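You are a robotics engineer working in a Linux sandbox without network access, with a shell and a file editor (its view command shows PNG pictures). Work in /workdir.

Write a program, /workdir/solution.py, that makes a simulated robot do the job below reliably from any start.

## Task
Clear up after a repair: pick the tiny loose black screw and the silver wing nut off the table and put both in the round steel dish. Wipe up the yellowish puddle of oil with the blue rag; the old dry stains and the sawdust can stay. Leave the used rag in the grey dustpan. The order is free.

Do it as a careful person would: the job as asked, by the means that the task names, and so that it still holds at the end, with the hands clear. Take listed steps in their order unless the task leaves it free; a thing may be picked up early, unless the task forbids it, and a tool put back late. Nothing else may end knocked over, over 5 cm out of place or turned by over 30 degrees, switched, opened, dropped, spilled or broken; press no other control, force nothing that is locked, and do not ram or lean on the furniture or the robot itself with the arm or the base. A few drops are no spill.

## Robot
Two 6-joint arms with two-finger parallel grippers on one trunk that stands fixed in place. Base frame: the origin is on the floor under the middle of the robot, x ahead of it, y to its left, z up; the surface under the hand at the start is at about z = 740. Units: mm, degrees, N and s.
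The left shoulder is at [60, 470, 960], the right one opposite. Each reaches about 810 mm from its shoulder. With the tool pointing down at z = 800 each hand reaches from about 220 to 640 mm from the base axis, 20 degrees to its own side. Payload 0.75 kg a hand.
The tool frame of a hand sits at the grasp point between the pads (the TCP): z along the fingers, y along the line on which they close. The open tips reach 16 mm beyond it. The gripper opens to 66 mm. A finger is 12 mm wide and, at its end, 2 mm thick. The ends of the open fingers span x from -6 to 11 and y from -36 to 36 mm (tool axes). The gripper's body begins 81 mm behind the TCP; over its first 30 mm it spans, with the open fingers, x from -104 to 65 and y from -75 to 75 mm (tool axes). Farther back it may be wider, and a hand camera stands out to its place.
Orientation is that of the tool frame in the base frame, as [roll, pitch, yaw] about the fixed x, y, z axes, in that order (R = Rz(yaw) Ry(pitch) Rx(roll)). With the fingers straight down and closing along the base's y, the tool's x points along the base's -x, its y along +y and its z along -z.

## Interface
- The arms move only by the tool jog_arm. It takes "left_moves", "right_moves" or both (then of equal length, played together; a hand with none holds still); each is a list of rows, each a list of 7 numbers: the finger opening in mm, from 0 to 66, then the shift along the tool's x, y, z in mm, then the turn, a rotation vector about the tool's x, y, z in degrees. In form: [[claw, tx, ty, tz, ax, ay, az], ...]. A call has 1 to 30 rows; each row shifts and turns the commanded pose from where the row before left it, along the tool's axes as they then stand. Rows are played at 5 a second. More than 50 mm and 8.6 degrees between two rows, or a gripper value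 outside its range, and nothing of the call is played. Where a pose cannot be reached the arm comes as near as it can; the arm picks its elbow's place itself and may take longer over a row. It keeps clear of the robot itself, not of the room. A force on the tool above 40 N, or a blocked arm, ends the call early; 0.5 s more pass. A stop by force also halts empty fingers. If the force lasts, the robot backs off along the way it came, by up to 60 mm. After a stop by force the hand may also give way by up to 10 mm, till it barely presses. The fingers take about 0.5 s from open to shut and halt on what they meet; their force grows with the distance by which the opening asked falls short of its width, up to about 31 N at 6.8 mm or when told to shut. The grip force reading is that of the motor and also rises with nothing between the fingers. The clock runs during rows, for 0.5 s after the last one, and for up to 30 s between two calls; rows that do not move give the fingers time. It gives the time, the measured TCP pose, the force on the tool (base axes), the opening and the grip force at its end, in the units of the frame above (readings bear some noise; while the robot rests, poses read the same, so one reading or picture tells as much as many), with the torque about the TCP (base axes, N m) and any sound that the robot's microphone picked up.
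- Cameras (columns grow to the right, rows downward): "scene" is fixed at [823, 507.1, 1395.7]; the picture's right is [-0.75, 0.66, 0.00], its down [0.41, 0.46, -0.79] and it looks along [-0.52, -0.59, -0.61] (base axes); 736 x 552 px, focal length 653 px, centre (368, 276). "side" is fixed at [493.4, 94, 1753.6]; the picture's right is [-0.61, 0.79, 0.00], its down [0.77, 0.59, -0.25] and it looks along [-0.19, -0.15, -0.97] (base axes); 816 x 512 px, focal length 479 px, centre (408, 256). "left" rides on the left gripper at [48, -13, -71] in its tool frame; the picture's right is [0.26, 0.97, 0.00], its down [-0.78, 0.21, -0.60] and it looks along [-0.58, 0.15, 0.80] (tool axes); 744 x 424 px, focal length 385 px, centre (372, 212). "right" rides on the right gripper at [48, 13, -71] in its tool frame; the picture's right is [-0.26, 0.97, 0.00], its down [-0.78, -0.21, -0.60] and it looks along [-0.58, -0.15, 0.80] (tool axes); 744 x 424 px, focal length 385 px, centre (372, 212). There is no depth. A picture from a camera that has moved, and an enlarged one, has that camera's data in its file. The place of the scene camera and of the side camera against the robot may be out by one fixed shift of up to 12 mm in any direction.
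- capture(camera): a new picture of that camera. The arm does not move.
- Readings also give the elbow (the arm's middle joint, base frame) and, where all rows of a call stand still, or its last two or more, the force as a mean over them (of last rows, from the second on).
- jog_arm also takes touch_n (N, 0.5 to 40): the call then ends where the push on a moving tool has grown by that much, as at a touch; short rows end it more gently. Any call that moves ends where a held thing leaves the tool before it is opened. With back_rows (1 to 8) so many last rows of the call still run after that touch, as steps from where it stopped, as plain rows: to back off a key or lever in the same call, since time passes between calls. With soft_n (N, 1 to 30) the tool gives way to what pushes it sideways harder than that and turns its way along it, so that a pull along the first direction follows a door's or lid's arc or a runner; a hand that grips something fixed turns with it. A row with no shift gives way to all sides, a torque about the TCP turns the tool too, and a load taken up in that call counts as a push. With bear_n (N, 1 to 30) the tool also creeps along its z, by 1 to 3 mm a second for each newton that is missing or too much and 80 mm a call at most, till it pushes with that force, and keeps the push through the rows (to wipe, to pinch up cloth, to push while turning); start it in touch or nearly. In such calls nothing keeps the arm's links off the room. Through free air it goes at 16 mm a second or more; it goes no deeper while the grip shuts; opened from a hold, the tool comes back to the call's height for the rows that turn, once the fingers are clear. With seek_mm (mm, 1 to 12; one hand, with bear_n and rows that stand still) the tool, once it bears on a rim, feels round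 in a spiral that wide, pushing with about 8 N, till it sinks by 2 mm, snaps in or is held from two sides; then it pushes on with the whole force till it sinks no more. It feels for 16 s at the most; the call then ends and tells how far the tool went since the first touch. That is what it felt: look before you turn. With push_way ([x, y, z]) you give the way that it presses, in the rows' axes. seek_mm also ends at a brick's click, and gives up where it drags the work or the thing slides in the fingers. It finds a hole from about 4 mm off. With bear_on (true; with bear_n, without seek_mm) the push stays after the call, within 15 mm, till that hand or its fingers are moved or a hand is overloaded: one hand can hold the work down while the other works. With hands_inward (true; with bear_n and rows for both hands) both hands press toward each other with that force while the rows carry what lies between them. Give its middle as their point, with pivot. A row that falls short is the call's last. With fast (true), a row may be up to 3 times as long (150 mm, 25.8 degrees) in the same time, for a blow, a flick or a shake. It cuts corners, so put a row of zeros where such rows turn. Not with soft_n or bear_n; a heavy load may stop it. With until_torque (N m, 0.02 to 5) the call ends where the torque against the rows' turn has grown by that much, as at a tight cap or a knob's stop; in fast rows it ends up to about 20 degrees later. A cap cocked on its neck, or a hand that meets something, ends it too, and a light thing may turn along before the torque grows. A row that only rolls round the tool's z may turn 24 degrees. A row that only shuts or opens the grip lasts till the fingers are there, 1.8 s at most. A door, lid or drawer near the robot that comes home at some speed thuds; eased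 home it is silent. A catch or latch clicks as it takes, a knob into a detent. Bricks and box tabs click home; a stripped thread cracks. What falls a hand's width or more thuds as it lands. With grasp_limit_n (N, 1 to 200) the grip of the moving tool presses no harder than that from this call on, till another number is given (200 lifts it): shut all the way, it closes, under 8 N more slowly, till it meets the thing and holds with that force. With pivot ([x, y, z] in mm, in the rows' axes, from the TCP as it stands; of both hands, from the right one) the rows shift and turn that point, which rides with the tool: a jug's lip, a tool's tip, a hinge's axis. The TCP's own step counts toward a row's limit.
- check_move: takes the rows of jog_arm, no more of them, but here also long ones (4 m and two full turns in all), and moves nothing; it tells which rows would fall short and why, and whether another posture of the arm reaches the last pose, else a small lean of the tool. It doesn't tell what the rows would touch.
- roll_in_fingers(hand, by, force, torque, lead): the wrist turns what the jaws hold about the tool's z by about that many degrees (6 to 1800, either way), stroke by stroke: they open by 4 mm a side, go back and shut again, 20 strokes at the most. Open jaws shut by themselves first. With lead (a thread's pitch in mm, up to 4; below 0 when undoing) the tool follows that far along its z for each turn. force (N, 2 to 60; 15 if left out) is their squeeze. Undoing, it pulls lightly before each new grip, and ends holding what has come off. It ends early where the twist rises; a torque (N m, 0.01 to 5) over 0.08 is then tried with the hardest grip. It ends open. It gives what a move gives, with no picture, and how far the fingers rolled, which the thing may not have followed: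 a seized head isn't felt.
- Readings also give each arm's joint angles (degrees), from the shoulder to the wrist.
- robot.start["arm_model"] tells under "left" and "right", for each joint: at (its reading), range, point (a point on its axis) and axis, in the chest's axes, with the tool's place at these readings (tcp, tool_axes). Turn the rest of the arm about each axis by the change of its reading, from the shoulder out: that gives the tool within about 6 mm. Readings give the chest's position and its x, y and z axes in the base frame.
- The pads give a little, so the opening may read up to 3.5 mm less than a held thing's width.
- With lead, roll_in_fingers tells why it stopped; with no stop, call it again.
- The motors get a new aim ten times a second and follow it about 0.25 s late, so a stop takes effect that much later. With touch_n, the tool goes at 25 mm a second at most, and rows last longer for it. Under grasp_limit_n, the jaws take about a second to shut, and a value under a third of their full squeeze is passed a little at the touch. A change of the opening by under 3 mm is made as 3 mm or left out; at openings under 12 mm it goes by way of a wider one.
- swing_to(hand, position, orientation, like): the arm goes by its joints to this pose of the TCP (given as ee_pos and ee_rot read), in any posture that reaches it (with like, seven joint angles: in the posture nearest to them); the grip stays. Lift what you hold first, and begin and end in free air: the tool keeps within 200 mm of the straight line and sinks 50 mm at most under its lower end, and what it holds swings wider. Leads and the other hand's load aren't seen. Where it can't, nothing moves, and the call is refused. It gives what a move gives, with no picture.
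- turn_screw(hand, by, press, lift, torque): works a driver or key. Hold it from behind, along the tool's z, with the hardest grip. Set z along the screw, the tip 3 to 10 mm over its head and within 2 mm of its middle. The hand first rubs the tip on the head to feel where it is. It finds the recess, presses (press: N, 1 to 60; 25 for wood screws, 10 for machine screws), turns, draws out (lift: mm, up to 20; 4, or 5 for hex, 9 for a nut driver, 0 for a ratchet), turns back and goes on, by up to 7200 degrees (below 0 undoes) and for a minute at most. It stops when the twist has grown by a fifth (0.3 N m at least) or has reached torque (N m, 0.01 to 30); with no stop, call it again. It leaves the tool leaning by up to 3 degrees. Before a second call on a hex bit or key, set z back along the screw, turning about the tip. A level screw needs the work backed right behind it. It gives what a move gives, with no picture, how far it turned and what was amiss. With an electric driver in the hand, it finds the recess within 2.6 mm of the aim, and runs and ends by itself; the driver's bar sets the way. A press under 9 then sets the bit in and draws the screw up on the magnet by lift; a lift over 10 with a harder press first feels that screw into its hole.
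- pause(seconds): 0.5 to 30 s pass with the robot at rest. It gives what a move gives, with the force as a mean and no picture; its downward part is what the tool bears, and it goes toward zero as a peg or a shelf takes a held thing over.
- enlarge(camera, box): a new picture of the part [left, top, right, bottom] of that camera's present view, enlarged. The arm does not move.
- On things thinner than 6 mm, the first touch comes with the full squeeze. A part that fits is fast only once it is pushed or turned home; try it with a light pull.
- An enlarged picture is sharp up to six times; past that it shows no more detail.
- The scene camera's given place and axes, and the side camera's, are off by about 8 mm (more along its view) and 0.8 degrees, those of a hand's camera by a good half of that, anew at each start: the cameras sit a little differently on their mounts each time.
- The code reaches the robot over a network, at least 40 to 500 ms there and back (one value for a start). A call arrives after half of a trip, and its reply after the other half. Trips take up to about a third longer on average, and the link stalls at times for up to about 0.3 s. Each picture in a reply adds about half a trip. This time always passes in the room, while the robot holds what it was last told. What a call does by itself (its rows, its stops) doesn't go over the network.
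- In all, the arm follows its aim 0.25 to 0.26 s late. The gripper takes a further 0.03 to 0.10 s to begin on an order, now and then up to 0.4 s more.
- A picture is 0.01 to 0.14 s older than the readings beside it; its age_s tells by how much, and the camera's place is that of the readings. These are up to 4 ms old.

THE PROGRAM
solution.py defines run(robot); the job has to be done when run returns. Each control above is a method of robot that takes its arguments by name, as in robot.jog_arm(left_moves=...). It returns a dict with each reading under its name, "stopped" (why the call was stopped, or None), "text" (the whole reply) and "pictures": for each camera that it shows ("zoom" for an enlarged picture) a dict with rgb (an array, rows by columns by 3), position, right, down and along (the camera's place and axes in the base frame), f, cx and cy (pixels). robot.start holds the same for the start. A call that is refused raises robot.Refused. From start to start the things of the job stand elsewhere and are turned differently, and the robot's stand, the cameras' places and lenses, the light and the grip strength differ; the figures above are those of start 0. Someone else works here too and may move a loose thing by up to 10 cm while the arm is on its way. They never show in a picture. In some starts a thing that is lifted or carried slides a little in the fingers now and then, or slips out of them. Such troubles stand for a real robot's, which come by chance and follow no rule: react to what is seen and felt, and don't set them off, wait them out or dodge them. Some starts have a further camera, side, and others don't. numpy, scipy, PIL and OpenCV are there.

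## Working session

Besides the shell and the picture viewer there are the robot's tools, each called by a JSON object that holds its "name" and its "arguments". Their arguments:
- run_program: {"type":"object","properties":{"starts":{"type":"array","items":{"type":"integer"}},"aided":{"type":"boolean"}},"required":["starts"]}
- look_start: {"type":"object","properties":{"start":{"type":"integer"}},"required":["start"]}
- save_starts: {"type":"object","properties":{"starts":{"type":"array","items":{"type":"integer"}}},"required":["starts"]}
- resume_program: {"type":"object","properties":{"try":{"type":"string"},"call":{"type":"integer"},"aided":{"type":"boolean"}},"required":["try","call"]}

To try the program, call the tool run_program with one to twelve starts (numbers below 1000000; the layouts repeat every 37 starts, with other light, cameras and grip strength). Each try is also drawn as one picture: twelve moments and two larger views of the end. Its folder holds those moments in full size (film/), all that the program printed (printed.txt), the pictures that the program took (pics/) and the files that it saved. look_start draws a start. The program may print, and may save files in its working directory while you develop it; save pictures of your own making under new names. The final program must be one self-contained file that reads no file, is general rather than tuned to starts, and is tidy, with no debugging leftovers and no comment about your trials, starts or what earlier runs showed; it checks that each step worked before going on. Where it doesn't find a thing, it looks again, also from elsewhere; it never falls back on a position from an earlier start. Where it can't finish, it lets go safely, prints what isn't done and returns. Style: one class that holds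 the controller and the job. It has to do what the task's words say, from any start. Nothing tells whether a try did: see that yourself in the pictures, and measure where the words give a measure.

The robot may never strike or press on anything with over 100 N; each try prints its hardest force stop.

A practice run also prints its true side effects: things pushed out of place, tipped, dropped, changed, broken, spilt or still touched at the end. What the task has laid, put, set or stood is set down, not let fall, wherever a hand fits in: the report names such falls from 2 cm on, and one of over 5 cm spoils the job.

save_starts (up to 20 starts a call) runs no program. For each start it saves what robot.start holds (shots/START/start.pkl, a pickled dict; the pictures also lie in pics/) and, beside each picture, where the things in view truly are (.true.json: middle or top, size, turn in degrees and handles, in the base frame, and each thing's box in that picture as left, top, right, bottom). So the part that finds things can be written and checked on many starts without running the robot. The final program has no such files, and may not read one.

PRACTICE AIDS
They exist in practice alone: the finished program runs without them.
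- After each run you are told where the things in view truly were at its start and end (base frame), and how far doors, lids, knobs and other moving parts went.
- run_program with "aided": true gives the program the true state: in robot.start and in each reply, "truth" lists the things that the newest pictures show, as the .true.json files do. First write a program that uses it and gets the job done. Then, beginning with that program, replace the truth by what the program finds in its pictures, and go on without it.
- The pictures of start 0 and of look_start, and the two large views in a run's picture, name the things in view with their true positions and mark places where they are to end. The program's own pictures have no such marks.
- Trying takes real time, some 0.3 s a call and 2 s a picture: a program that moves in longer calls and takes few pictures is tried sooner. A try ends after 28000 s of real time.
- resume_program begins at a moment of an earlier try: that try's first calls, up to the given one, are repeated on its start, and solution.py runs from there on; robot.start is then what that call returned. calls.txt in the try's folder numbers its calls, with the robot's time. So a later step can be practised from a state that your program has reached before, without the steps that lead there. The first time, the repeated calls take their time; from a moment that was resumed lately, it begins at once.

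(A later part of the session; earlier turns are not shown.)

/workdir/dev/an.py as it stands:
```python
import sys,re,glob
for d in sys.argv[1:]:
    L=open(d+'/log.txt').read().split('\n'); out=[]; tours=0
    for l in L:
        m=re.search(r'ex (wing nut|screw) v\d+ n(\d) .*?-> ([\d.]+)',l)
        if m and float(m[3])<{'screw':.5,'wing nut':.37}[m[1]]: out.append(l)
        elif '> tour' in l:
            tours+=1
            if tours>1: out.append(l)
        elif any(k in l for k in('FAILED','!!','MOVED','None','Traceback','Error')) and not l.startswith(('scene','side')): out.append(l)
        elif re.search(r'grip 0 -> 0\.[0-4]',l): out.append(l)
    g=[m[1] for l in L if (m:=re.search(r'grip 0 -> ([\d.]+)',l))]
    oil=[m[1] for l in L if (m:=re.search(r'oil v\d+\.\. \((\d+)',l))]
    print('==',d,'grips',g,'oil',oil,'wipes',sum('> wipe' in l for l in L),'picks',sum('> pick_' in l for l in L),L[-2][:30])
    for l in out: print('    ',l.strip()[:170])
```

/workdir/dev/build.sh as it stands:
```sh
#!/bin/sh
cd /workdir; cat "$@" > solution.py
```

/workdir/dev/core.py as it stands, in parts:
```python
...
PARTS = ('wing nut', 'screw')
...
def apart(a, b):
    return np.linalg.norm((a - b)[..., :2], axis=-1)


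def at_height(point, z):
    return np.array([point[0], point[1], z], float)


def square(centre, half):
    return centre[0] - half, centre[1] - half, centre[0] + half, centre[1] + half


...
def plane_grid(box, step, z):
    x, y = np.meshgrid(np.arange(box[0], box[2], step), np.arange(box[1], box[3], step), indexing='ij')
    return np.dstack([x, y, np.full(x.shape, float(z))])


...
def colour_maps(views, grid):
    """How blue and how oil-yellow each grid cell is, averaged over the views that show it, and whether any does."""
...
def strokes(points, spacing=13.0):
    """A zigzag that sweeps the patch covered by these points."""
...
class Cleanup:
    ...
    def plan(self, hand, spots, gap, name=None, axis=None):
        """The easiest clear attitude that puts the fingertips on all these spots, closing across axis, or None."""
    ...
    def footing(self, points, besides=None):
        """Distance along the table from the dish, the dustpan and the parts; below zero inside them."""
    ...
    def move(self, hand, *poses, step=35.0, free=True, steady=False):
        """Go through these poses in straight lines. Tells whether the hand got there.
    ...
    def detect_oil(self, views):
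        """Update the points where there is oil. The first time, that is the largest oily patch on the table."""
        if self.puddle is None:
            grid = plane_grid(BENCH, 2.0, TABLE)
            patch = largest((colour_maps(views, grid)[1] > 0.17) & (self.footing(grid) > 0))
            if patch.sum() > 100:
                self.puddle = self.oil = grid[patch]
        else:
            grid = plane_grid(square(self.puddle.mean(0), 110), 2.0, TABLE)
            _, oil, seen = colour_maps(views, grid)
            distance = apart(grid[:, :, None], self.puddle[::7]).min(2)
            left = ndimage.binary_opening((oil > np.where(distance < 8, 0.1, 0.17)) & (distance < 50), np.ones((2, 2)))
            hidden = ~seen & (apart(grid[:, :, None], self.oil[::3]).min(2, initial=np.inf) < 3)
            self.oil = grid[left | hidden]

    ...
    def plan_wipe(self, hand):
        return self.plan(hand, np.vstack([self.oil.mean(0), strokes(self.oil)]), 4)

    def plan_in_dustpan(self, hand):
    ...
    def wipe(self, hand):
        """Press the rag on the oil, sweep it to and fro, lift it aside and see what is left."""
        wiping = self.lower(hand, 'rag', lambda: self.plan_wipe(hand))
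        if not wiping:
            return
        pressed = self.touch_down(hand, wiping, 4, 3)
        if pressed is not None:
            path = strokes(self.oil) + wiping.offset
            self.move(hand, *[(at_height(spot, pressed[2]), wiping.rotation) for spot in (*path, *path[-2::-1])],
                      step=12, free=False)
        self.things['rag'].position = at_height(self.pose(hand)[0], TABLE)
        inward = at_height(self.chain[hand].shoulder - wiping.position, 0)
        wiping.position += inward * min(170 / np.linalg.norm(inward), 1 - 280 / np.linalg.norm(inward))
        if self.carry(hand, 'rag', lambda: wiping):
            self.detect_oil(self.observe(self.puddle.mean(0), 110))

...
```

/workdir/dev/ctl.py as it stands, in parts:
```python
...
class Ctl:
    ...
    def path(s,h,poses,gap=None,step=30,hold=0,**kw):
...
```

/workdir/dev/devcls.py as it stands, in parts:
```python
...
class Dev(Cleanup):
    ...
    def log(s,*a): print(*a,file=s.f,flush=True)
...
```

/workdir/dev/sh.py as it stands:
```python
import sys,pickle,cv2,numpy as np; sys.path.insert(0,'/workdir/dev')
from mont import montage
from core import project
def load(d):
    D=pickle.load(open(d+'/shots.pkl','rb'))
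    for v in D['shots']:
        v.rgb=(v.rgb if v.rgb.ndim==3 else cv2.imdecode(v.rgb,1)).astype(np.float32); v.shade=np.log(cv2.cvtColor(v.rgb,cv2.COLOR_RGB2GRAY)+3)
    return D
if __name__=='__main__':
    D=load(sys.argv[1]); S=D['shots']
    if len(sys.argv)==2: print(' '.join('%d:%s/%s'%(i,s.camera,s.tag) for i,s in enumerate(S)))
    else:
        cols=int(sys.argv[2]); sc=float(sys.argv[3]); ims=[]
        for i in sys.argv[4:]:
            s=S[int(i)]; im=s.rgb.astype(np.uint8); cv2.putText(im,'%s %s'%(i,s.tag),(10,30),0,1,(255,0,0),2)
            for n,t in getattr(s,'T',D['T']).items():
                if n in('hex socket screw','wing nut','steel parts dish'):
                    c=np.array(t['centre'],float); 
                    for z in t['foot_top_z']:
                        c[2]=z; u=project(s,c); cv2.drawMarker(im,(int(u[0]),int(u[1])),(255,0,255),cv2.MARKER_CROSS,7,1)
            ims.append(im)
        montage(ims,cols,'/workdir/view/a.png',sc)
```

{"name": "run_program", "arguments": {"starts": [163986,287270,581704,289622,104020,893420,481316,449652], "aided": true}}

```text
start 163986: the program ran to its end; ended at 306 s after 307 calls; force stops 0; side effects: none; picture: runs/024_start163986/film.png
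truly, at the start (base frame, mm): hex socket screw middle [282.0, -156.0, 748.0], turned -123.0 degrees; steel parts dish middle [507.0, 18.0, 761.0], turned 18.0 degrees; wing nut middle [371.0, -86.0, 750.0], turned 90.0 degrees; shop rag middle [597.0, 237.0, 751.0], its own corners [[625.0, 264.0, 741.0], [697.0, 204.0, 741.0], [606.0, 129.0, 765.0], [479.0, 280.0, 741.0]], 54% lying open; dustpan top [330.0, 340.0, 745.0], turned 90.0 degrees; dustpan middle [330.0, 302.0, 772.0], turned 90.0 degrees; lid middle [550.0, 470.0, 899.0], turned -90.0 degrees; nine-volt battery middle [650.0, -150.0, 764.0], turned -76.0 degrees; nine-volt battery middle [660.0, -100.0, 764.0], turned -111.0 degrees; paint tin middle [550.0, 470.0, 818.0], turned -90.0 degrees; multimeter dial middle [636.0, -290.0, 779.0], turned to -60.0 degrees (shut -60.0, open 60.0); multimeter middle [650.0, -290.0, 757.0], turned -90.0 degrees
truly, at the end (base frame, mm): hex socket screw middle [400.0, -18.0, 762.0], turned -162.0 degrees; steel parts dish middle [430.0, -15.0, 761.0], turned 14.0 degrees; wing nut middle [436.0, -61.0, 764.0], turned 81.0 degrees; shop rag middle [321.0, 352.0, 757.0], its own corners [[289.0, 362.0, 747.0], [327.0, 345.0, 746.0], [358.0, 296.0, 751.0], [232.0, 333.0, 746.0]], 24% lying open; dustpan top [330.0, 340.0, 745.0], turned 90.0 degrees; lid middle [550.0, 470.0, 899.0], turned -90.0 degrees; dustpan middle [330.0, 302.0, 772.0], turned 90.0 degrees; paint tin middle [550.0, 470.0, 818.0], turned -90.0 degrees
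truly, parts that move: multimeter dial turns from -60 (shut) to 60 (open) degrees: -60 at the start, -60 to -60 on the way, -60 at the end; degreaser bottle trigger turns from 0 (shut) to 20 (open) degrees: -0 at the start, -0 to -0 on the way, -0 at the end
Done.

start 287270: the program ran to its end; ended at 374 s after 318 calls; force stops 0; side effects: none; picture: runs/024_start287270/film.png
truly, at the start (base frame, mm): hex socket screw middle [282.0, -156.0, 748.0], turned -124.0 degrees; steel parts dish middle [507.0, 18.0, 761.0], turned 18.0 degrees; wing nut middle [371.0, -86.0, 750.0], turned 90.0 degrees; shop rag middle [597.0, 237.0, 751.0], its own corners [[625.0, 264.0, 741.0], [697.0, 204.0, 741.0], [606.0, 128.0, 765.0], [480.0, 280.0, 741.0]], 54% lying open; dustpan top [330.0, 340.0, 745.0], turned 90.0 degrees; dustpan middle [330.0, 302.0, 772.0], turned 90.0 degrees; lid middle [550.0, 470.0, 899.0], turned -90.0 degrees
truly, at the end (base frame, mm): hex socket screw middle [497.0, 42.0, 758.0], turned 166.0 degrees; steel parts dish middle [507.0, 18.0, 761.0], turned 18.0 degrees; wing nut middle [539.0, 23.0, 764.0], turned 46.0 degrees; shop rag middle [340.0, 339.0, 755.0], its own corners [[385.0, 395.0, 751.0], [405.0, 331.0, 745.0], [275.0, 332.0, 751.0], [265.0, 376.0, 747.0]], 27% lying open; dustpan top [330.0, 340.0, 745.0], turned 90.0 degrees; lid middle [550.0, 470.0, 899.0], turned -90.0 degrees; dustpan middle [330.0, 302.0, 772.0], turned 90.0 degrees; paint tin middle [550.0, 470.0, 818.0], turned -90.0 degrees
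truly, parts that move: multimeter dial turns from -60 (shut) to 60 (open) degrees: -60 at the start, -60 to -60 on the way, -60 at the end; degreaser bottle trigger turns from 0 (shut) to 20 (open) degrees: -0 at the start, -0 to -0 on the way, -0 at the end
Done.

start 581704: the program ran to its end; ended at 317 s after 293 calls; force stops 0; side effects: none; picture: runs/024_start581704/film.png
truly, at the start (base frame, mm): hex socket screw middle [370.0, -259.0, 748.0], turned -24.0 degrees; steel parts dish middle [490.0, 24.0, 761.0], turned 89.0 degrees; wing nut middle [331.0, -119.0, 750.0], turned 38.0 degrees; shop rag middle [597.0, 237.0, 751.0], its own corners [[625.0, 264.0, 741.0], [697.0, 204.0, 741.0], [606.0, 129.0, 765.0], [479.0, 280.0, 741.0]], 54% lying open; dustpan top [330.0, 340.0, 745.0], turned 90.0 degrees; lid middle [550.0, 470.0, 899.0], turned -90.0 degrees; dustpan middle [330.0, 302.0, 772.0], turned 90.0 degrees; paint tin middle [550.0, 470.0, 818.0], turned -90.0 degrees; nine-volt battery middle [650.0, -150.0, 764.0], turned -76.0 degrees; multimeter dial middle [636.0, -290.0, 779.0], turned to -60.0 degrees (shut -60.0, open 60.0); nine-volt battery middle [660.0, -100.0, 764.0], turned -111.0 degrees; degreaser bottle trigger middle [764.0, 487.0, 965.0], turned to -0.0 degrees (shut 0.0, open 20.0); multimeter middle [650.0, -290.0, 757.0], turned -90.0 degrees; degreaser bottle middle [730.0, 500.0, 875.0], turned 160.0 degrees
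truly, at the end (base frame, mm): hex socket screw middle [486.0, 56.0, 758.0], turned -21.0 degrees; steel parts dish middle [490.0, 24.0, 761.0], turned 89.0 degrees; wing nut middle [530.0, 34.0, 764.0], turned 48.0 degrees; shop rag middle [303.0, 334.0, 756.0], its own corners [[300.0, 398.0, 747.0], [311.0, 332.0, 744.0], [284.0, 265.0, 746.0], [232.0, 314.0, 744.0]], 19% lying open; dustpan top [330.0, 340.0, 745.0], turned 90.0 degrees; lid middle [550.0, 470.0, 899.0], turned -90.0 degrees; dustpan middle [330.0, 302.0, 772.0], turned 90.0 degrees; paint tin middle [550.0, 470.0, 818.0], turned -90.0 degrees
truly, parts that move: multimeter dial turns from -60 (shut) to 60 (open) degrees: -60 at the start, -60 to -60 on the way, -60 at the end; degreaser bottle trigger turns from 0 (shut) to 20 (open) degrees: -0 at the start, -0 to -0 on the way, -0 at the end
Done.

start 289622: the program ran to its end; ended at 486 s after 471 calls; force stops 0; side effects: none; picture: runs/024_start289622/film.png
truly, at the start (base frame, mm): hex socket screw middle [418.0, -169.0, 748.0], turned 120.0 degrees; steel parts dish middle [527.0, 18.0, 761.0], turned -5.0 degrees; wing nut middle [529.0, -108.0, 750.0], turned -59.0 degrees; shop rag middle [647.0, 237.0, 751.0], its own corners [[675.0, 264.0, 741.0], [747.0, 204.0, 741.0], [656.0, 128.0, 765.0], [530.0, 280.0, 741.0]], 54% lying open; dustpan top [329.0, 361.0, 745.0], turned -88.0 degrees; dustpan middle [328.0, 399.0, 772.0], turned -88.0 degrees; lid middle [600.0, 470.0, 899.0], turned -90.0 degrees; paint tin middle [600.0, 470.0, 818.0], turned -90.0 degrees
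truly, at the end (base frame, mm): hex socket screw middle [456.0, 19.0, 758.0], turned 141.0 degrees; steel parts dish middle [477.0, 15.0, 761.0], turned -10.0 degrees; wing nut middle [490.0, -2.0, 764.0], turned -135.0 degrees; shop rag middle [331.0, 360.0, 756.0], its own corners [[300.0, 366.0, 759.0], [380.0, 381.0, 744.0], [313.0, 324.0, 745.0], [247.0, 318.0, 745.0]], 23% lying open; dustpan top [329.0, 361.0, 745.0], turned -88.0 degrees; lid middle [600.0, 470.0, 899.0], turned -90.0 degrees; dustpan middle [328.0, 399.0, 772.0], turned -88.0 degrees; paint tin middle [600.0, 470.0, 818.0], turned -90.0 degrees
truly, parts that move: multimeter dial turns from -60 (shut) to 60 (open) degrees: -60 at the start, -60 to -60 on the way, -60 at the end; degreaser bottle trigger turns from 0 (shut) to 20 (open) degrees: -0 at the start, -0 to -0 on the way, -0 at the end
Done.

start 104020: the program ran to its end; ended at 354 s after 332 calls; force stops 0; side effects: none; picture: runs/024_start104020/film.png
truly, at the start (base frame, mm): hex socket screw middle [279.0, -270.0, 748.0], turned -20.0 degrees; steel parts dish middle [534.0, -6.0, 761.0], turned 94.0 degrees; wing nut middle [472.0, -121.0, 750.0], turned -171.0 degrees; shop rag middle [647.0, 187.0, 751.0], its own corners [[675.0, 214.0, 741.0], [747.0, 154.0, 741.0], [656.0, 79.0, 765.0], [529.0, 230.0, 741.0]], 54% lying open; dustpan top [353.0, 243.0, 745.0], turned -84.0 degrees; dustpan middle [349.0, 281.0, 772.0], turned -84.0 degrees; nine-volt battery middle [700.0, -200.0, 764.0], turned -76.0 degrees; nine-volt battery middle [710.0, -150.0, 764.0], turned -111.0 degrees; multimeter dial middle [686.0, -340.0, 779.0], turned to -60.0 degrees (shut -60.0, open 60.0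); multimeter middle [700.0, -340.0, 757.0], turned -90.0 degrees; lid middle [600.0, 420.0, 899.0], turned -90.0 degrees
truly, at the end (base frame, mm): hex socket screw middle [521.0, 11.0, 758.0], turned -80.0 degrees; steel parts dish middle [534.0, -6.0, 761.0], turned 94.0 degrees; wing nut middle [556.0, -23.0, 764.0], turned -126.0 degrees; shop rag middle [334.0, 238.0, 755.0], its own corners [[338.0, 289.0, 744.0], [374.0, 219.0, 745.0], [268.0, 182.0, 750.0], [288.0, 306.0, 745.0]], 25% lying open; dustpan top [353.0, 243.0, 745.0], turned -84.0 degrees; lid middle [600.0, 420.0, 899.0], turned -90.0 degrees; dustpan middle [349.0, 281.0, 772.0], turned -84.0 degrees; paint tin middle [600.0, 420.0, 818.0], turned -90.0 degrees
truly, parts that move: multimeter dial turns from -60 (shut) to 60 (open) degrees: -60 at the start, -60 to -60 on the way, -60 at the end; degreaser bottle trigger turns from 0 (shut) to 20 (open) degrees: -0 at the start, -0 to -0 on the way, -0 at the end
Done.

start 893420: the program ran to its end; ended at 428 s after 349 calls; force stops 0; side effects: none; picture: runs/024_start893420/film.png
truly, at the start (base frame, mm): hex socket screw middle [264.0, -138.0, 748.0], turned 76.0 degrees; steel parts dish middle [628.0, 88.0, 761.0], turned 100.0 degrees; wing nut middle [468.0, -42.0, 750.0], turned 83.0 degrees; shop rag middle [647.0, 287.0, 751.0], its own corners [[675.0, 314.0, 741.0], [747.0, 254.0, 741.0], [656.0, 179.0, 765.0], [529.0, 330.0, 741.0]], 54% lying open; dustpan top [357.0, 407.0, 745.0], turned 74.0 degrees; dustpan middle [347.0, 370.0, 772.0], turned 74.0 degrees; lid middle [600.0, 520.0, 899.0], turned -90.0 degrees; paint tin middle [600.0, 520.0, 818.0], turned -90.0 degrees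; nine-volt battery middle [700.0, -100.0, 764.0], turned -76.0 degrees; nine-volt battery middle [710.0, -50.0, 764.0], turned -111.0 degrees; multimeter dial middle [686.0, -240.0, 779.0], turned to -60.0 degrees (shut -60.0, open 60.0)
truly, at the end (base frame, mm): hex socket screw middle [606.0, 56.0, 758.0], turned 43.0 degrees; steel parts dish middle [628.0, 88.0, 761.0], turned 100.0 degrees; wing nut middle [646.0, 101.0, 764.0], turned 134.0 degrees; shop rag middle [353.0, 413.0, 758.0], its own corners [[338.0, 420.0, 745.0], [411.0, 403.0, 745.0], [310.0, 380.0, 746.0], [307.0, 388.0, 748.0]], 17% lying open; dustpan top [357.0, 407.0, 745.0], turned 74.0 degrees; dustpan middle [347.0, 370.0, 772.0], turned 74.0 degrees; lid middle [600.0, 520.0, 899.0], turned -90.0 degrees; paint tin middle [600.0, 520.0, 818.0], turned -90.0 degrees
truly, parts that move: multimeter dial turns from -60 (shut) to 60 (open) degrees: -60 at the start, -60 to -60 on the way, -60 at the end; degreaser bottle trigger turns from 0 (shut) to 20 (open) degrees: -0 at the start, -0 to -0 on the way, -0 at the end
Done.

start 481316: the program ran to its end; ended at 296 s after 268 calls; force stops 0; side effects: none; picture: runs/024_start481316/film.png
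truly, at the start (base frame, mm): steel parts dish middle [483.0, 13.0, 761.0], turned 95.0 degrees; wing nut middle [520.0, -119.0, 750.0], turned -137.0 degrees; shop rag middle [597.0, 237.0, 751.0], its own corners [[625.0, 264.0, 741.0], [697.0, 204.0, 741.0], [606.0, 129.0, 765.0], [479.0, 280.0, 741.0]], 54% lying open; dustpan top [313.0, 375.0, 745.0], turned -80.0 degrees; dustpan middle [306.0, 412.0, 772.0], turned -80.0 degrees; multimeter dial middle [636.0, -290.0, 779.0], turned to -60.0 degrees (shut -60.0, open 60.0); multimeter middle [650.0, -290.0, 757.0], turned -90.0 degrees; lid middle [550.0, 470.0, 899.0], turned -90.0 degrees
truly, at the end (base frame, mm): hex socket screw middle [502.0, -4.0, 758.0], turned 115.0 degrees; steel parts dish middle [483.0, 13.0, 761.0], turned 95.0 degrees; wing nut middle [519.0, 19.0, 764.0], turned -134.0 degrees; shop rag middle [314.0, 379.0, 757.0], its own corners [[308.0, 418.0, 744.0], [370.0, 396.0, 745.0], [278.0, 315.0, 750.0], [236.0, 377.0, 745.0]], 20% lying open; dustpan top [313.0, 375.0, 745.0], turned -80.0 degrees; lid middle [550.0, 470.0, 899.0], turned -90.0 degrees; dustpan middle [306.0, 412.0, 772.0], turned -80.0 degrees; paint tin middle [550.0, 470.0, 818.0], turned -90.0 degrees
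truly, parts that move: multimeter dial turns from -60 (shut) to 60 (open) degrees: -60 at the start, -60 to -60 on the way, -60 at the end; degreaser bottle trigger turns from 0 (shut) to 20 (open) degrees: -0 at the start, -0 to -0 on the way, -0 at the end
Done.

start 449652: the program ran to its end; ended at 433 s after 448 calls; force stops 0; side effects: none; picture: runs/024_start449652/film.png
truly, at the start (base frame, mm): hex socket screw middle [297.0, -245.0, 748.0], turned 48.0 degrees; steel parts dish middle [612.0, 31.0, 761.0], turned 106.0 degrees; wing nut middle [381.0, -96.0, 750.0], turned 43.0 degrees; shop rag middle [647.0, 237.0, 751.0], its own corners [[675.0, 264.0, 741.0], [747.0, 204.0, 741.0], [656.0, 129.0, 765.0], [529.0, 280.0, 741.0]], 54% lying open; dustpan top [380.0, 340.0, 745.0], turned 90.0 degrees; dustpan middle [380.0, 302.0, 772.0], turned 90.0 degrees; lid middle [600.0, 470.0, 899.0], turned -90.0 degrees; paint tin middle [600.0, 470.0, 818.0], turned -90.0 degrees; nine-volt battery middle [700.0, -150.0, 764.0], turned -76.0 degrees; nine-volt battery middle [710.0, -100.0, 764.0], turned -111.0 degrees
truly, at the end (base frame, mm): hex socket screw middle [611.0, 62.0, 758.0], turned 6.0 degrees; steel parts dish middle [612.0, 31.0, 761.0], turned 106.0 degrees; wing nut middle [612.0, 27.0, 759.0], turned 179.0 degrees; shop rag middle [378.0, 360.0, 756.0], its own corners [[352.0, 384.0, 745.0], [443.0, 356.0, 746.0], [333.0, 316.0, 748.0], [308.0, 372.0, 746.0]], 19% lying open; dustpan top [380.0, 340.0, 745.0], turned 90.0 degrees; lid middle [600.0, 470.0, 899.0], turned -90.0 degrees; dustpan middle [380.0, 302.0, 772.0], turned 90.0 degrees; paint tin middle [600.0, 470.0, 818.0], turned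 -90.0 degrees
truly, parts that move: multimeter dial turns from -60 (shut) to 60 (open) degrees: -60 at the start, -60 to -60 on the way, -60 at the end; degreaser bottle trigger turns from 0 (shut) to 20 (open) degrees: -0 at the start, -0 to -0 on the way, -0 at the end
Done.
```

```bash
cd /workdir; python dev/an.py runs/024*; grep -h -B1 "straddle" runs/024*/log.txt | grep -v "^--" | cut -c1-130
```

```text
== runs/024_start104020 grips ['11.7', '7.2', '1.9'] oil ['946', '0', '0'] wipes 1 picks 4 cpu 53 mem 443
     ex screw v59 n1 [ 278. -275.  740.] -> 0.02 r0 yaw 0 d [ 9. -1.] err [-7. 83.]
     !! doubt screw [ 278. -275.  740.] [ 294. -359.  744.]
     ex screw v64 n4 [ 278. -275.  740.] -> 0.03 r2 yaw 295 d [-8. 23.] err [-23. 107.]
== runs/024_start163986 grips ['12.9', '6.6', '2.3'] oil ['953', '0', '0'] wipes 1 picks 4 cpu 53 mem 453
     MOVED dish [435. -18. 740.] 0.52 [429. -19. 761.]
     ex wing nut v43 n1 [374. -82. 740.] -> 0.32 r0 yaw 87 d [-1.  0.] err [2. 4.]
     ex screw v65 n1 [ 286. -155.  740.] -> 0.45 r0 yaw 0 d [ 1. -1.] err [5. 0.]
     ex screw v155 n4 [404. -22. 754.] -> 0.48 r0 yaw 0 d [0. 4.] err [4. 1.]
== runs/024_start287270 grips ['11.7', '7.0', '2.7'] oil ['944', '0', '0'] wipes 1 picks 4 cpu 54 mem 451
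     ex screw v50 n1 [ 286. -156.  740.] -> 0.02 r0 yaw 0 d [ 7. -5.] err [ 79. -44.]
     !! doubt screw [ 286. -156.  740.] [ 214. -117.  744.]
     ex screw v55 n4 [ 286. -156.  740.] -> 0.03 r2 yaw 75 d [-14.   6.] err [ 58. -33.]
     ex screw v67 n1 [ 219. -114.  740.] -> 0.41 r2 yaw 50 d [1. 1.] err [6. 4.]
     ex screw v68 n1 [ 220. -113.  740.] -> 0.40 r2 yaw 65 d [-2.  0.] err [4. 4.]
     ex screw v81 n1 [498.  34. 754.] -> 0.32 r2 yaw 260 d [0. 6.] err [ 1. -2.]
== runs/024_start289622 grips ['11.7', '6.0', '2.1', '6.5'] oil ['938', '761', '84', '0', '0'] wipes 2 picks 5 cpu 65 mem 454
     MOVED dish [445.   3. 740.] 0.56 [444.   6. 761.]
     MOVED dish [469.  16. 740.] 0.56 [465.  16. 761.]
     ex screw v243 n4 [423.   6. 754.] -> 0.20 r2 yaw 75 d [ -7. -19.] err [-41. -32.]
== runs/024_start449652 grips ['11.8', '11.8', '5.9', '7.0', '3.0'] oil ['888', '0', '0'] wipes 1 picks 6 cpu 63 mem 468
     ex wing nut v61 n1 [603.   8. 754.] -> 0.26 r1 yaw 84 d [11. -2.] err [  2. -18.]
     ex screw v71 n1 [ 301. -247.  740.] -> 0.43 r0 yaw 0 d [1. 0.] err [ 5. -2.]
     ex screw v92 n1 [279.  -3. 740.] -> 0.01 r0 yaw 0 d [ 6. -4.] err [-82. -28.]
     !! doubt screw [279.  -3. 740.] [367.  21. 744.]
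     ex screw v97 n4 [279.  -3. 740.] -> 0.02 r2 yaw 95 d [ 7. 22.] err [-82.  -2.]
     ex screw v128 n1 [375.  23. 740.] -> 0.49 r2 yaw 15 d [1. 1.] err [8. 3.]
== runs/024_start481316 grips ['11.5', '7.0', '2.4'] oil ['917', '0', '0'] wipes 1 picks 3 cpu 52 mem 431
== runs/024_start581704 grips ['11.8', '5.6', '2.8'] oil ['942', '0', '0'] wipes 1 picks 3 cpu 51 mem 440
     ex wing nut v28 n1 [ 332. -121.  740.] -> 0.35 r0 yaw 42 d [ 2. -0.] err [ 3. -2.]
     ex screw v64 n1 [495.  53. 754.] -> 0.47 r2 yaw 245 d [-5.  1.] err [ 4. -2.]
== runs/024_start893420 grips ['11.6', '11.6', '5.7', '6.2', '2.4'] oil ['911', '0', '0'] wipes 1 picks 6 cpu 55 mem 419
     ex wing nut v32 n1 [467. -41. 740.] -> 0.34 r0 yaw 84 d [2. 3.] err [0. 3.]
     ex screw v55 n1 [ 264. -139.  740.] -> 0.46 r0 yaw 0 d [1. 1.] err [ 2. -1.]
     !! straddle screw off(seen) [-3.6 -0.4  0. ]  off(read) [-2.3  0.1  0. ]
     ex screw v65 n1 [ 264. -139.  740.] -> 0.42 r0 yaw 0 d [1. 1.] err [ 1. -1.]
     ex screw v75 n1 [280.   2. 740.] -> 0.45 r0 yaw 0 d [-1.  1.] err [-1. -1.]
     ex screw v82 n1 [620.  62. 754.] -> 0.49 r2 yaw 135 d [-11.  -3.] err [3. 3.]
   ex wing nut v41 n1 [ 474. -125.  740.] -> 0.38 r0 yaw 9 d [1. 0.] err [ 3. -4.]
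    straddle wing nut off(seen) [-3.1  0.9  0. ]  off(read) [-2.   1.1  0. ]
   ex screw v77 n1 [ 303. -367.  740.] -> 0.58 r2 yaw -5 d [1. 0.] err [ 9. -8.]
    straddle screw off(seen) [-3.4  2.6  0. ]  off(read) [-2.8  2.5  0. ]
   ex wing nut v43 n1 [374. -82. 740.] -> 0.32 r0 yaw 87 d [-1.  0.] err [2. 4.]
    straddle wing nut off(seen) [ 2.   1.  -0.8]  off(read) [ 1.8  0.4 -0.7]
   ex screw v65 n1 [ 286. -155.  740.] -> 0.45 r0 yaw 0 d [ 1. -1.] err [5. 0.]
    straddle screw off(seen) [-2.2 -0.5  0. ]  off(read) [-2.3  0.3  0. ]
   ex wing nut v32 n1 [373. -84. 740.] -> 0.38 r0 yaw 90 d [ 0. -1.] err [2. 2.]
    straddle wing nut off(seen) [-0.  -1.7  0. ]  off(read) [-0.5 -1.6  0. ]
   ex screw v68 n1 [ 220. -113.  740.] -> 0.40 r2 yaw 65 d [-2.  0.] err [4. 4.]
    straddle screw off(seen) [1.4 2.  1. ]  off(read) [0.3 0.7 0.3]
   ex wing nut v43 n1 [ 526. -107.  740.] -> 0.42 r0 yaw 117 d [-1. -0.] err [-5.  1.]
    straddle wing nut off(seen) [-1.7  0.   0.1]  off(read) [-1.2 -1.1  0.2]
   ex screw v65 n1 [ 419. -171.  740.] -> 0.55 r0 yaw 0 d [0. 0.] err [ 1. -2.]
    straddle screw off(seen) [-0.6  0.9  0. ]  off(read) [-0.6  0.9  0. ]
   ex wing nut v23 n1 [385. -98. 740.] -> 0.49 r0 yaw 42 d [0. 1.] err [ 4. -1.]
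    straddle wing nut off(seen) [-1.1  0.3  0. ]  off(read) [-0.6 -0.2  0. ]
   ex wing nut v48 n1 [275.   1. 740.] -> 0.46 r0 yaw 69 d [ 0. -1.] err [-2. -3.]
    straddle wing nut off(seen) [-1.   2.5  0. ]  off(read) [-0.  2.  0.]
   ex screw v71 n1 [ 301. -247.  740.] -> 0.43 r0 yaw 0 d [1. 0.] err [ 5. -2.]
    straddle screw off(seen) [-1.2 -1.4  0. ]  off(read) [-0.8 -1.   0. ]
   ex screw v128 n1 [375.  23. 740.] -> 0.49 r2 yaw 15 d [1. 1.] err [8. 3.]
    straddle screw off(seen) [-0.5  0.4  0. ]  off(read) [ 0.1 -0.1  0. ]
   ex wing nut v32 n1 [ 522. -121.  740.] -> 0.53 r0 yaw 42 d [1. 0.] err [ 3. -2.]
    straddle wing nut off(seen) [-0.1  1.   0. ]  off(read) [ 0.3  1.3 -0. ]
   ex screw v45 n1 [ 218. -232.  740.] -> 0.72 r0 yaw 0 d [1. 0.] err [ 1. -6.]
    straddle screw off(seen) [-0.8  1.7 -0.4]  off(read) [-0.3  1.6 -0.1]
   ex wing nut v32 n1 [ 334. -121.  740.] -> 0.48 r0 yaw 39 d [1. 2.] err [3. 0.]
    straddle wing nut off(seen) [-2.  -0.3  0. ]  off(read) [-0.5 -1.2  0. ]
   ex screw v51 n1 [ 372. -260.  740.] -> 0.57 r0 yaw 0 d [1. 0.] err [ 3. -1.]
    straddle screw off(seen) [-2.7 -0.9  0. ]  off(read) [-1.7 -0.3  0. ]
   ex wing nut v32 n1 [467. -41. 740.] -> 0.34 r0 yaw 84 d [2. 3.] err [0. 3.]
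    straddle wing nut off(seen) [-2.7 -1.2  0.6]  off(read) [ 0.3 -0.1 -0.1]
   ex wing nut v42 n1 [274.  -3. 740.] -> 0.40 r0 yaw 66 d [0. 0.] err [-5. -2.]
    straddle wing nut off(seen) [-1.1  0.4  0. ]  off(read) [-1.1  0.4  0. ]
   ex screw v55 n1 [ 264. -139.  740.] -> 0.46 r0 yaw 0 d [1. 1.] err [ 2. -1.]
   !! straddle screw off(seen) [-3.6 -0.4  0. ]  off(read) [-2.3  0.1  0. ]
   ex screw v65 n1 [ 264. -139.  740.] -> 0.42 r0 yaw 0 d [1. 1.] err [ 1. -1.]
    straddle screw off(seen) [-1.7  1.6  0. ]  off(read) [-0.9  1.6  0. ]
   ex screw v75 n1 [280.   2. 740.] -> 0.45 r0 yaw 0 d [-1.  1.] err [-1. -1.]
    straddle screw off(seen) [ 0.3 -0.1  0. ]  off(read) [-0.4  0.2  0. ]
```

```bash
cd /workdir && grep -v "^   ex\|^   fit" runs/024_start289622/log.txt | sed -n '11,200p' | grep -v "park" | sed -n '1,8p;28,90p' | cut -c1-170
```

```text
   rag v0.. (array([634., 234., 750.]), 24408, 0.0) [647. 237. 751.]
   oil v0.. (938, array([371.,  -3., 740.]))
 86.7 > pick_part ['wing nut']
 95.0 right -> [ 533. -113.  819.] err [1.6 1.4 0.5] lean 6 F [-0.9, 0.1, 3.0] gap 29.9 
   MOVED dish [445.   3. 740.] 0.56 [444.   6. 761.]
 96.3 > set_down ['right', 'wing nut']
110.1 > find ['wing nut']
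113.9 > pick_part ['wing nut']
174.2 right -> [ 417. -173.  767.] err [ 0.1 -0.3 -0.9] lean 0 F [-0.5, 0.7, 4.3] gap 29.9 
177.8 right touch [ 417. -173.  756.]: 4.6/5N 2.9/5N 1.7/9N xy [ 0.1 -1.2] F [-0.9, -0.5, 8.7] 
    straddle screw off(seen) [-0.6  0.9  0. ]  off(read) [-0.6  0.9  0. ]
180.3 right grip 0 -> 6.0/28.0 [ 417.4 -174.   758. ]
181.6 right -> [ 417. -174.  780.] err [2.2 0.9 0.8] lean 0 F [0.2, -0.5, -8.9] gap 5.7 
181.6 > put_in_dish ['right', 'screw']
181.6 > set_down ['right', 'screw']
182.9 right -> [ 420. -173.  812.] err [0.4 0.8 1.1] lean 0 F [-2.1, -1.6, -8.3] gap 5.7 
185.5 right -> [423.  14. 812.] err [-1.  -1.5 -0.5] lean 15 F [-13.8, -19.2, 2.1] gap 5.7 
190.6 right -> [423.  14. 781.] err [-0.8 -1.4 -0.5] lean 15 F [2.3, 1.9, 4.9] gap 5.7 
197.9 right touch [423.  14. 771.]: 1.9/7N 1.9/7N xy [-1.2 -1.3] F [-12.3, -17.9, 7.2] 
199.9 right grip 20 -> 19.8/0.0 [422.2  12.8 773. ]
201.4 right -> [422.  13. 803.] err [-0.7  0.5 -1.9] lean 15 F [-1.9, -1.2, -8.4] gap 19.8 
201.4 > set_down ['right', 'screw']
214.7 > pick_rag []
222.8 left -> [629. 236. 821.] err [-0.4  2.2 -0.3] lean 18 F [5.8, -4.0, 5.6] gap 49.9 
226.8 left -> [629. 236. 784.] err [-1.2  0.6 -2.3] lean 18 F [7.8, -1.9, 6.5] gap 49.9 
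229.3 left -> [629. 236. 767.] err [-1.1 -1.9 -1.3] lean 18 F [-24.2, 10.6, 5.6] gap 49.9 
232.9 left touch [629. 236. 759.]: 3.4/7N 2.8/7N 2.9/6N 2.9/6N xy [ 2.5 -3.3] F [-11.8, 5.0, 6.5] 
234.8 left grip 0 -> 2.1/28.0 [633.1 232.8 761.5]
236.9 > set_down ['left', 'rag']
257.5 left -> [279.   3. 806.] err [ 0.2  1.4 -2.9] lean 0 F [2.5, -4.2, 5.6] gap 2.1 
263.5 left -> [279.   3. 766.] err [-0.6  1.4 -1.4] lean 0 F [-1.9, 7.7, 8.5] gap 2.1 
269.3 left touch [279.   3. 756.]: 7.9/13N xy [ 0.2 -0.6] F [-3.3, 4.0, 12.7] 
271.5 left grip 50 -> 50.4/0.0 [280.    2.2 764.5]
273.0 left -> [280.   2. 795.] err [ 1.5 -0.8  0.5] lean 0 F [-2.2, 3.9, -8.3] gap 50.4 
273.0 > set_down ['left', 'rag']
283.9 > find ['rag']
   rag v118.. (array([273.,   1., 750.]), 14841, 0.0) [280.   0. 751.]
   oil v122.. (761, array([362.,  -3., 740.]))
291.8 > pick_rag []
300.7 left -> [272.   4. 820.] err [-0.3 -0.7 -1.1] lean 0 F [2.0, -5.0, 5.5] gap 50.4 
306.4 left -> [272.   4. 783.] err [-0.9 -0.8 -0.8] lean 0 F [1.5, -5.8, 5.3] gap 50.4 
312.7 left -> [272.   4. 766.] err [ 0.5  0.1 -0.6] lean 0 F [1.2, -4.8, 6.1] gap 50.4 
316.8 left touch [272.   4. 758.]: 3.9/7N 3.3/8N 3.0/9N 2.9/12N xy [ 1.8 -0.5] F [-2.3, 5.5, 12.2] 
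318.9 left grip 0 -> 6.5/16.2 [273.6   2.4 760.6]
321.0 > wipe ['left']
341.0 left -> [352.  -3. 804.] err [ 0.4 -0.9  0. ] lean 48 F [-6.4, 18.6, 6.8] gap 6.2 
347.0 left -> [352.  -3. 764.] err [-1.2 -4.9  3.1] lean 48 F [-6.5, 18.0, 9.6] gap 6.5 
352.6 left touch [352.  -3. 754.]: 11.2/12N xy [ 1.1 -5.8] F [-5.6, 15.0, 12.3] 
370.9 left -> [382. -48. 758.] err [1.4 0.1 4.7] lean 48 F [-5.9, 25.1, 10.2] gap 6.5 
   MOVED dish [469.  16. 740.] 0.56 [465.  16. 761.]
   oil v175.. (84, array([377.,  34., 740.]))
389.1 > wipe ['left']
407.2 left -> [369.  35. 806.] err [ 0.2  0.3 -2.8] lean 30 F [1.4, -1.3, 6.0] gap 6.2 
413.3 left -> [369.  35. 766.] err [ 0.1 -3.8 -1.1] lean 30 F [-7.3, 14.8, 7.1] gap 6.2 
421.5 left touch [369.  35. 756.]: 7.3/7N 6.8/9N 6.6/9N 6.3/13N xy [ 2.7 -7.2] F [-7.1, 13.0, 13.0] 
425.4 left -> [386.  27. 754.] err [ 0.2 -7.2  8. ] lean 31 F [-12.3, 17.9, 12.4] gap 6.5 
   oil v208.. (0, '')
436.8 > put_in_dustpan ['left']
436.8 > set_down ['left', 'rag']
448.3 left -> [325. 361. 824.] err [-0.3 -0.9 -2.2] lean 0 F [3.0, -2.0, 6.9] gap 6.2 
450.8 left -> [325. 361. 784.] err [ 0.7  0.3 -2.8] lean 0 F [3.8, -3.1, 6.7] gap 6.2 
455.5 left touch [325. 361. 774.]: 1.4/7N -0.7/7N -2.8/7N -3.9/8N xy [-0.4  1.3] F [2.1, -1.8, 7.6] 
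457.7 left grip 50 -> 49.9/0.1 [325.9 362.2 770.3]
459.2 left -> [326. 362. 800.] err [ 3.8 -0.5  1.5] lean 0 F [-3.2, -0.4, -12.0] gap 49.9 
459.2 > set_down ['left', 'rag']
468.4 > find ['rag']
   rag v227.. (array([323., 357., 750.]), 10269, 1.0) [331. 360. 756.]
   oil v231.. (0, '')
474.1 > review []
477.6 > find ['wing nut']
477.6 > find ['screw']
```

View /workdir/runs/024_start289622/film.png

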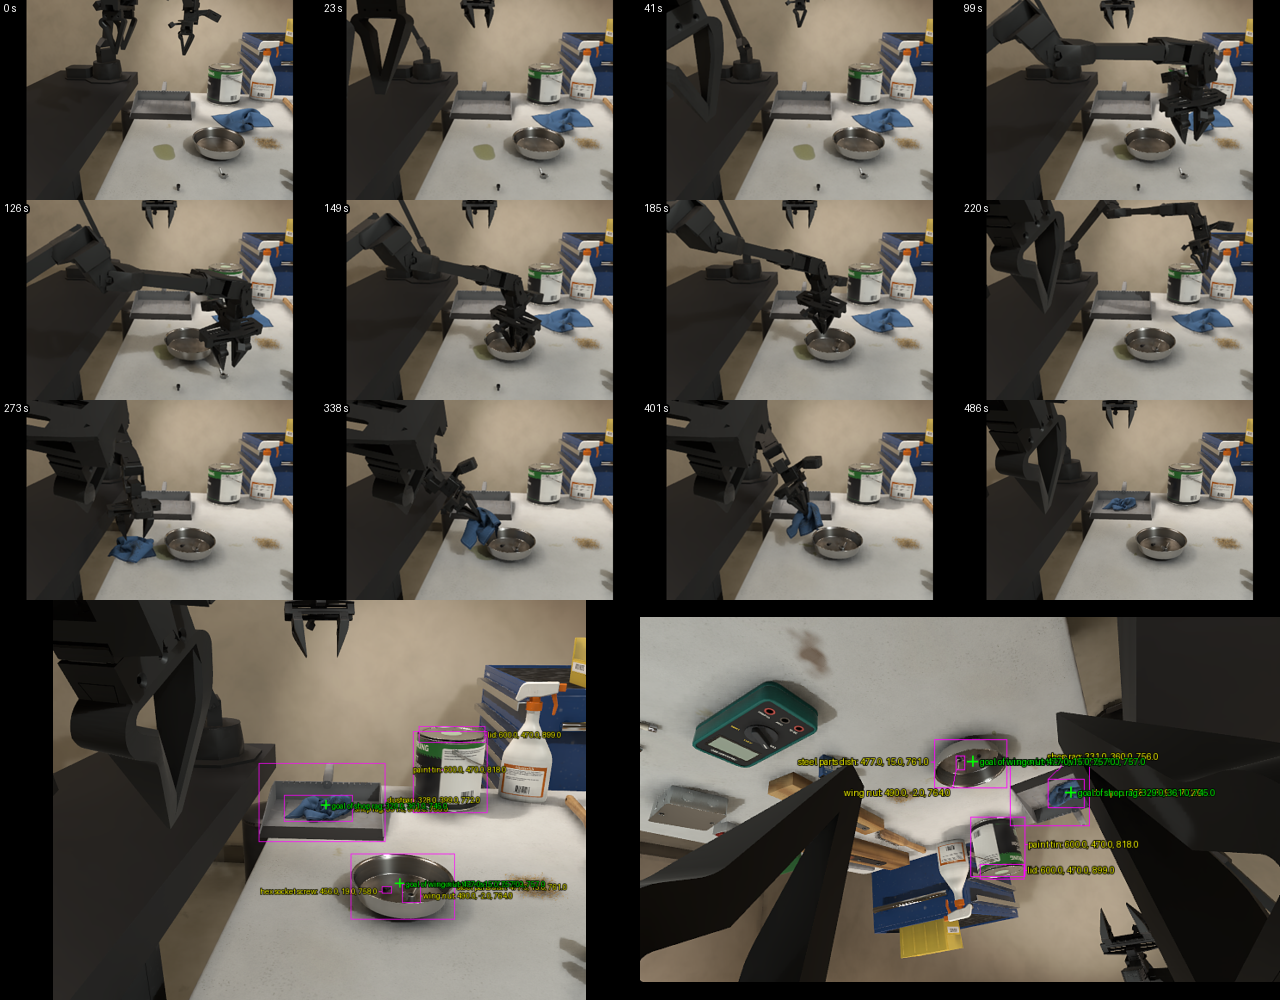

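```bash
cd /workdir && export OMP_NUM_THREADS=1 OPENBLAS_NUM_THREADS=1 && cat dev/oil.py | head -30; python dev/oil.py runs/024_start289622 runs/024_start163986 runs/024_start449652 runs/024_start893420
```

```text
import sys,re; sys.path.insert(0,'/workdir/dev')
from sh import *
import core as C
rows=[]
for d in sys.argv[1:]:
    D=load(d); S=D['shots']; L=open(d+'/log.txt').read()
    i=int(re.findall(r'oil v(\d+)',L)[-1]); g=C.plane_grid(C.square(D['puddle'].mean(0),80),0.8,740)
    ims=[]
    for v in [S[1]]+S[i:i+4]:
        im=C.sample(v.rgb,C.project(v,g))/np.exp(v.white)
        ims.append(np.clip((im/np.median(im[im.sum(2)>0].mean(1)) -0.55)*380,0,255).astype(np.uint8))
    while len(ims)<5: ims.append(0*ims[0])
    m=C.colour_maps(S[i:i+4],g)[1]; ims.append(np.dstack([np.clip(m*1500,0,255).astype(np.uint8)]*3))
    r=np.hstack(ims); cv2.putText(r,d[-8:],(5,15),0,.5,(255,0,0),1); rows.append(r)
cv2.imwrite('/workdir/view/a.png',np.vstack(rows)[...,::-1])
```

View /workdir/view/a.png

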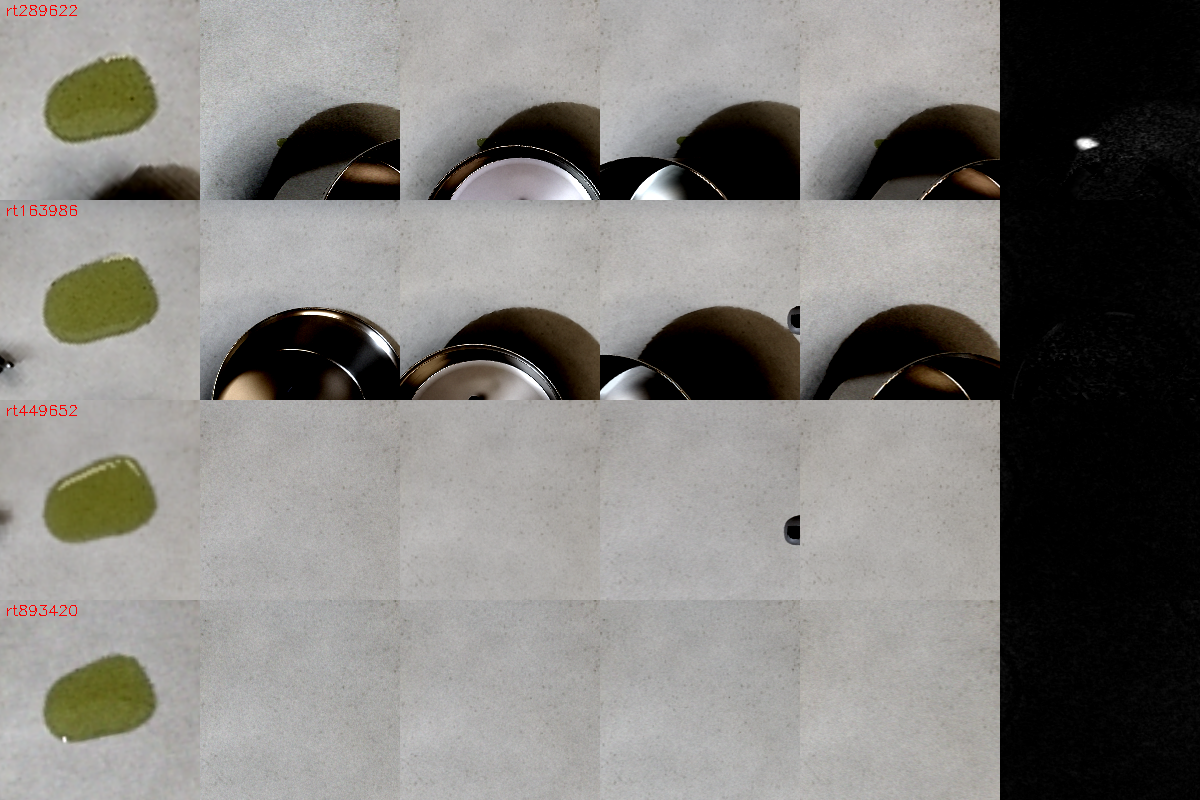

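```bash
cd /workdir && export OMP_NUM_THREADS=1 OPENBLAS_NUM_THREADS=1 && cat > dev/oil2.py <<'EOF'
import sys,re,pickle; sys.path.insert(0,'/workdir/dev')
from core import *
res=[]
for d in sys.argv[1:]:
    try: D=pickle.load(open(d+'/shots.pkl','rb'))
    except Exception: continue
    L=open(d+'/log.txt').read(); S=D['shots']; n=4 if 'side' in D['error'] else 3
    ii=[int(x) for x in re.findall(r'oil v(\d+)\.\. \(0,',L)]
    if not ii: continue
    g=plane_grid(square(D['puddle'].mean(0),110),2.0,740); dist=apart(g[:,:,None],D['puddle'][::7]).min(2); out=[]
    for k,i in enumerate(ii[-2:]):
        V=S[i:i+n-(k==0 and len(ii)>1)]
        for v in V:
            if v.rgb.dtype!=np.float32: v.rgb=(v.rgb if v.rgb.ndim==3 else cv2.imdecode(v.rgb,1)).astype(np.float32)
        m=ndimage.grey_opening(colour_maps(V,g)[1],(2,2))
        out.append([m[(dist>=a)&(dist<b)].max() for a,b in ((0,8),(8,25),(25,50))])
    o=np.max(out,0); res.append(o)
    if o.max()>0.06: print(d,np.round(out,2).tolist())
print(len(res),np.percentile(res,[50,90,100],axis=0).round(2))
EOF
python dev/oil2.py runs/01[5-9]* runs/02[014]*
```

```text
runs/024_start289622 [[0.16, 0.17, 0.02], [0.15, 0.16, 0.02]]
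59 [[0.   0.01 0.01]
 [0.01 0.01 0.01]
 [0.16 0.17 0.02]]
```

```bash
cd /workdir && python - <<'EOF'
p='/workdir/dev/core.py'; s=open(p).read()
def rep(a,b):
    global s
    assert s.count(a)==1,(a,s.count(a)); s=s.replace(a,b)
rep('''            distance = apart(grid[:, :, None], self.puddle[::7]).min(2)
            left = ndimage.binary_opening((oil > np.where(distance < 8, 0.1, 0.17)) & (distance < 50), np.ones((2, 2)))
''','''            near = apart(grid[:, :, None], self.puddle[::7]).min(2) < 50
            left = ndimage.binary_opening((oil > 0.09) & near, np.ones((2, 2)))
''')
rep('''        return self.plan(hand, np.vstack([self.oil.mean(0), strokes(self.oil)]), 4)
''','''        """Strokes over all the oil or, if something stands too close to it, over the part that is free."""
        for margin in (-np.inf, 5, 20):
            oil = self.oil[self.footing(self.oil) > margin]
            wiping = len(oil) > 2 and self.plan(hand, np.vstack([oil.mean(0), strokes(oil)]), 4)
            if wiping:
                wiping.path = strokes(oil) + wiping.offset
                return wiping
        return None
''')
rep('''            path = strokes(self.oil) + wiping.offset
            self.move(hand, *[(at_height(spot, pressed[2]), wiping.rotation) for spot in (*path, *path[-2::-1])],
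                      step=12, free=False)
''','''            path = (*wiping.path, *wiping.path[-2::-1])
            self.move(hand, *[(at_height(spot, pressed[2]), wiping.rotation) for spot in path], step=12, free=False)
''')
open(p,'w').write(s)
EOF
awk 'length>120' dev/core.py; grep -n "straddle\|MOVED\|wipe" runs/024_start289622/log.txt | head; grep -n "^ *20[0-9]\.\|21[0-9]\.[0-9] s" runs/024_start289622/calls.txt | head
```

```text
21:   MOVED dish [445.   3. 740.] 0.56 [444.   6. 761.]
33:    straddle wing nut off(seen) [-1.7  0.   0.1]  off(read) [-1.2 -1.1  0.2]
54:    straddle screw off(seen) [-0.6  0.9  0. ]  off(read) [-0.6  0.9  0. ]
91:321.0 > wipe ['left']
96:   MOVED dish [469.  16. 740.] 0.56 [465.  16. 761.]
98:389.1 > wipe ['left']
170:170 211.2 s jog_arm
171:171 214.7 s jog_arm
172:172 214.9 s enlarge
173:173 215.2 s enlarge
174:174 215.5 s enlarge
175:175 215.8 s enlarge
```

```bash
cd /workdir && python - <<'EOF'
import pickle,json,numpy as np,sys
sys.path.insert(0,'dev')
D=pickle.load(open('runs/024_start289622/shots.pkl','rb')); S=pickle.load(open('shots/0/start.pkl','rb'))
open('dev/exp_resume.py','w').write('''
_run=run
def run(robot):
    st=dict(robot.start); print(sorted(st))
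    st.setdefault('arm_model',%r); st.setdefault('chest position',%r); st['pictures']=dict.fromkeys(('scene','side','left','right'))
    class R:
        start=st; Refused=robot.Refused
        def __getattr__(s,k): return getattr(robot,k)
    _run(R())
_survey=Dev.survey
def survey(s):
    _survey(s); s.puddle=s.oil=np.array(%r); s.laid|=set(PARTS)
Dev.survey=survey
'''%(json.loads(json.dumps(S['arm_model'])),list(S['chest position']),D['puddle'].round(1).tolist()))
EOF
dev/build.sh dev/core.py dev/devcls.py dev/exp_resume.py; python -m py_compile solution.py
```

```text
(no output)
```

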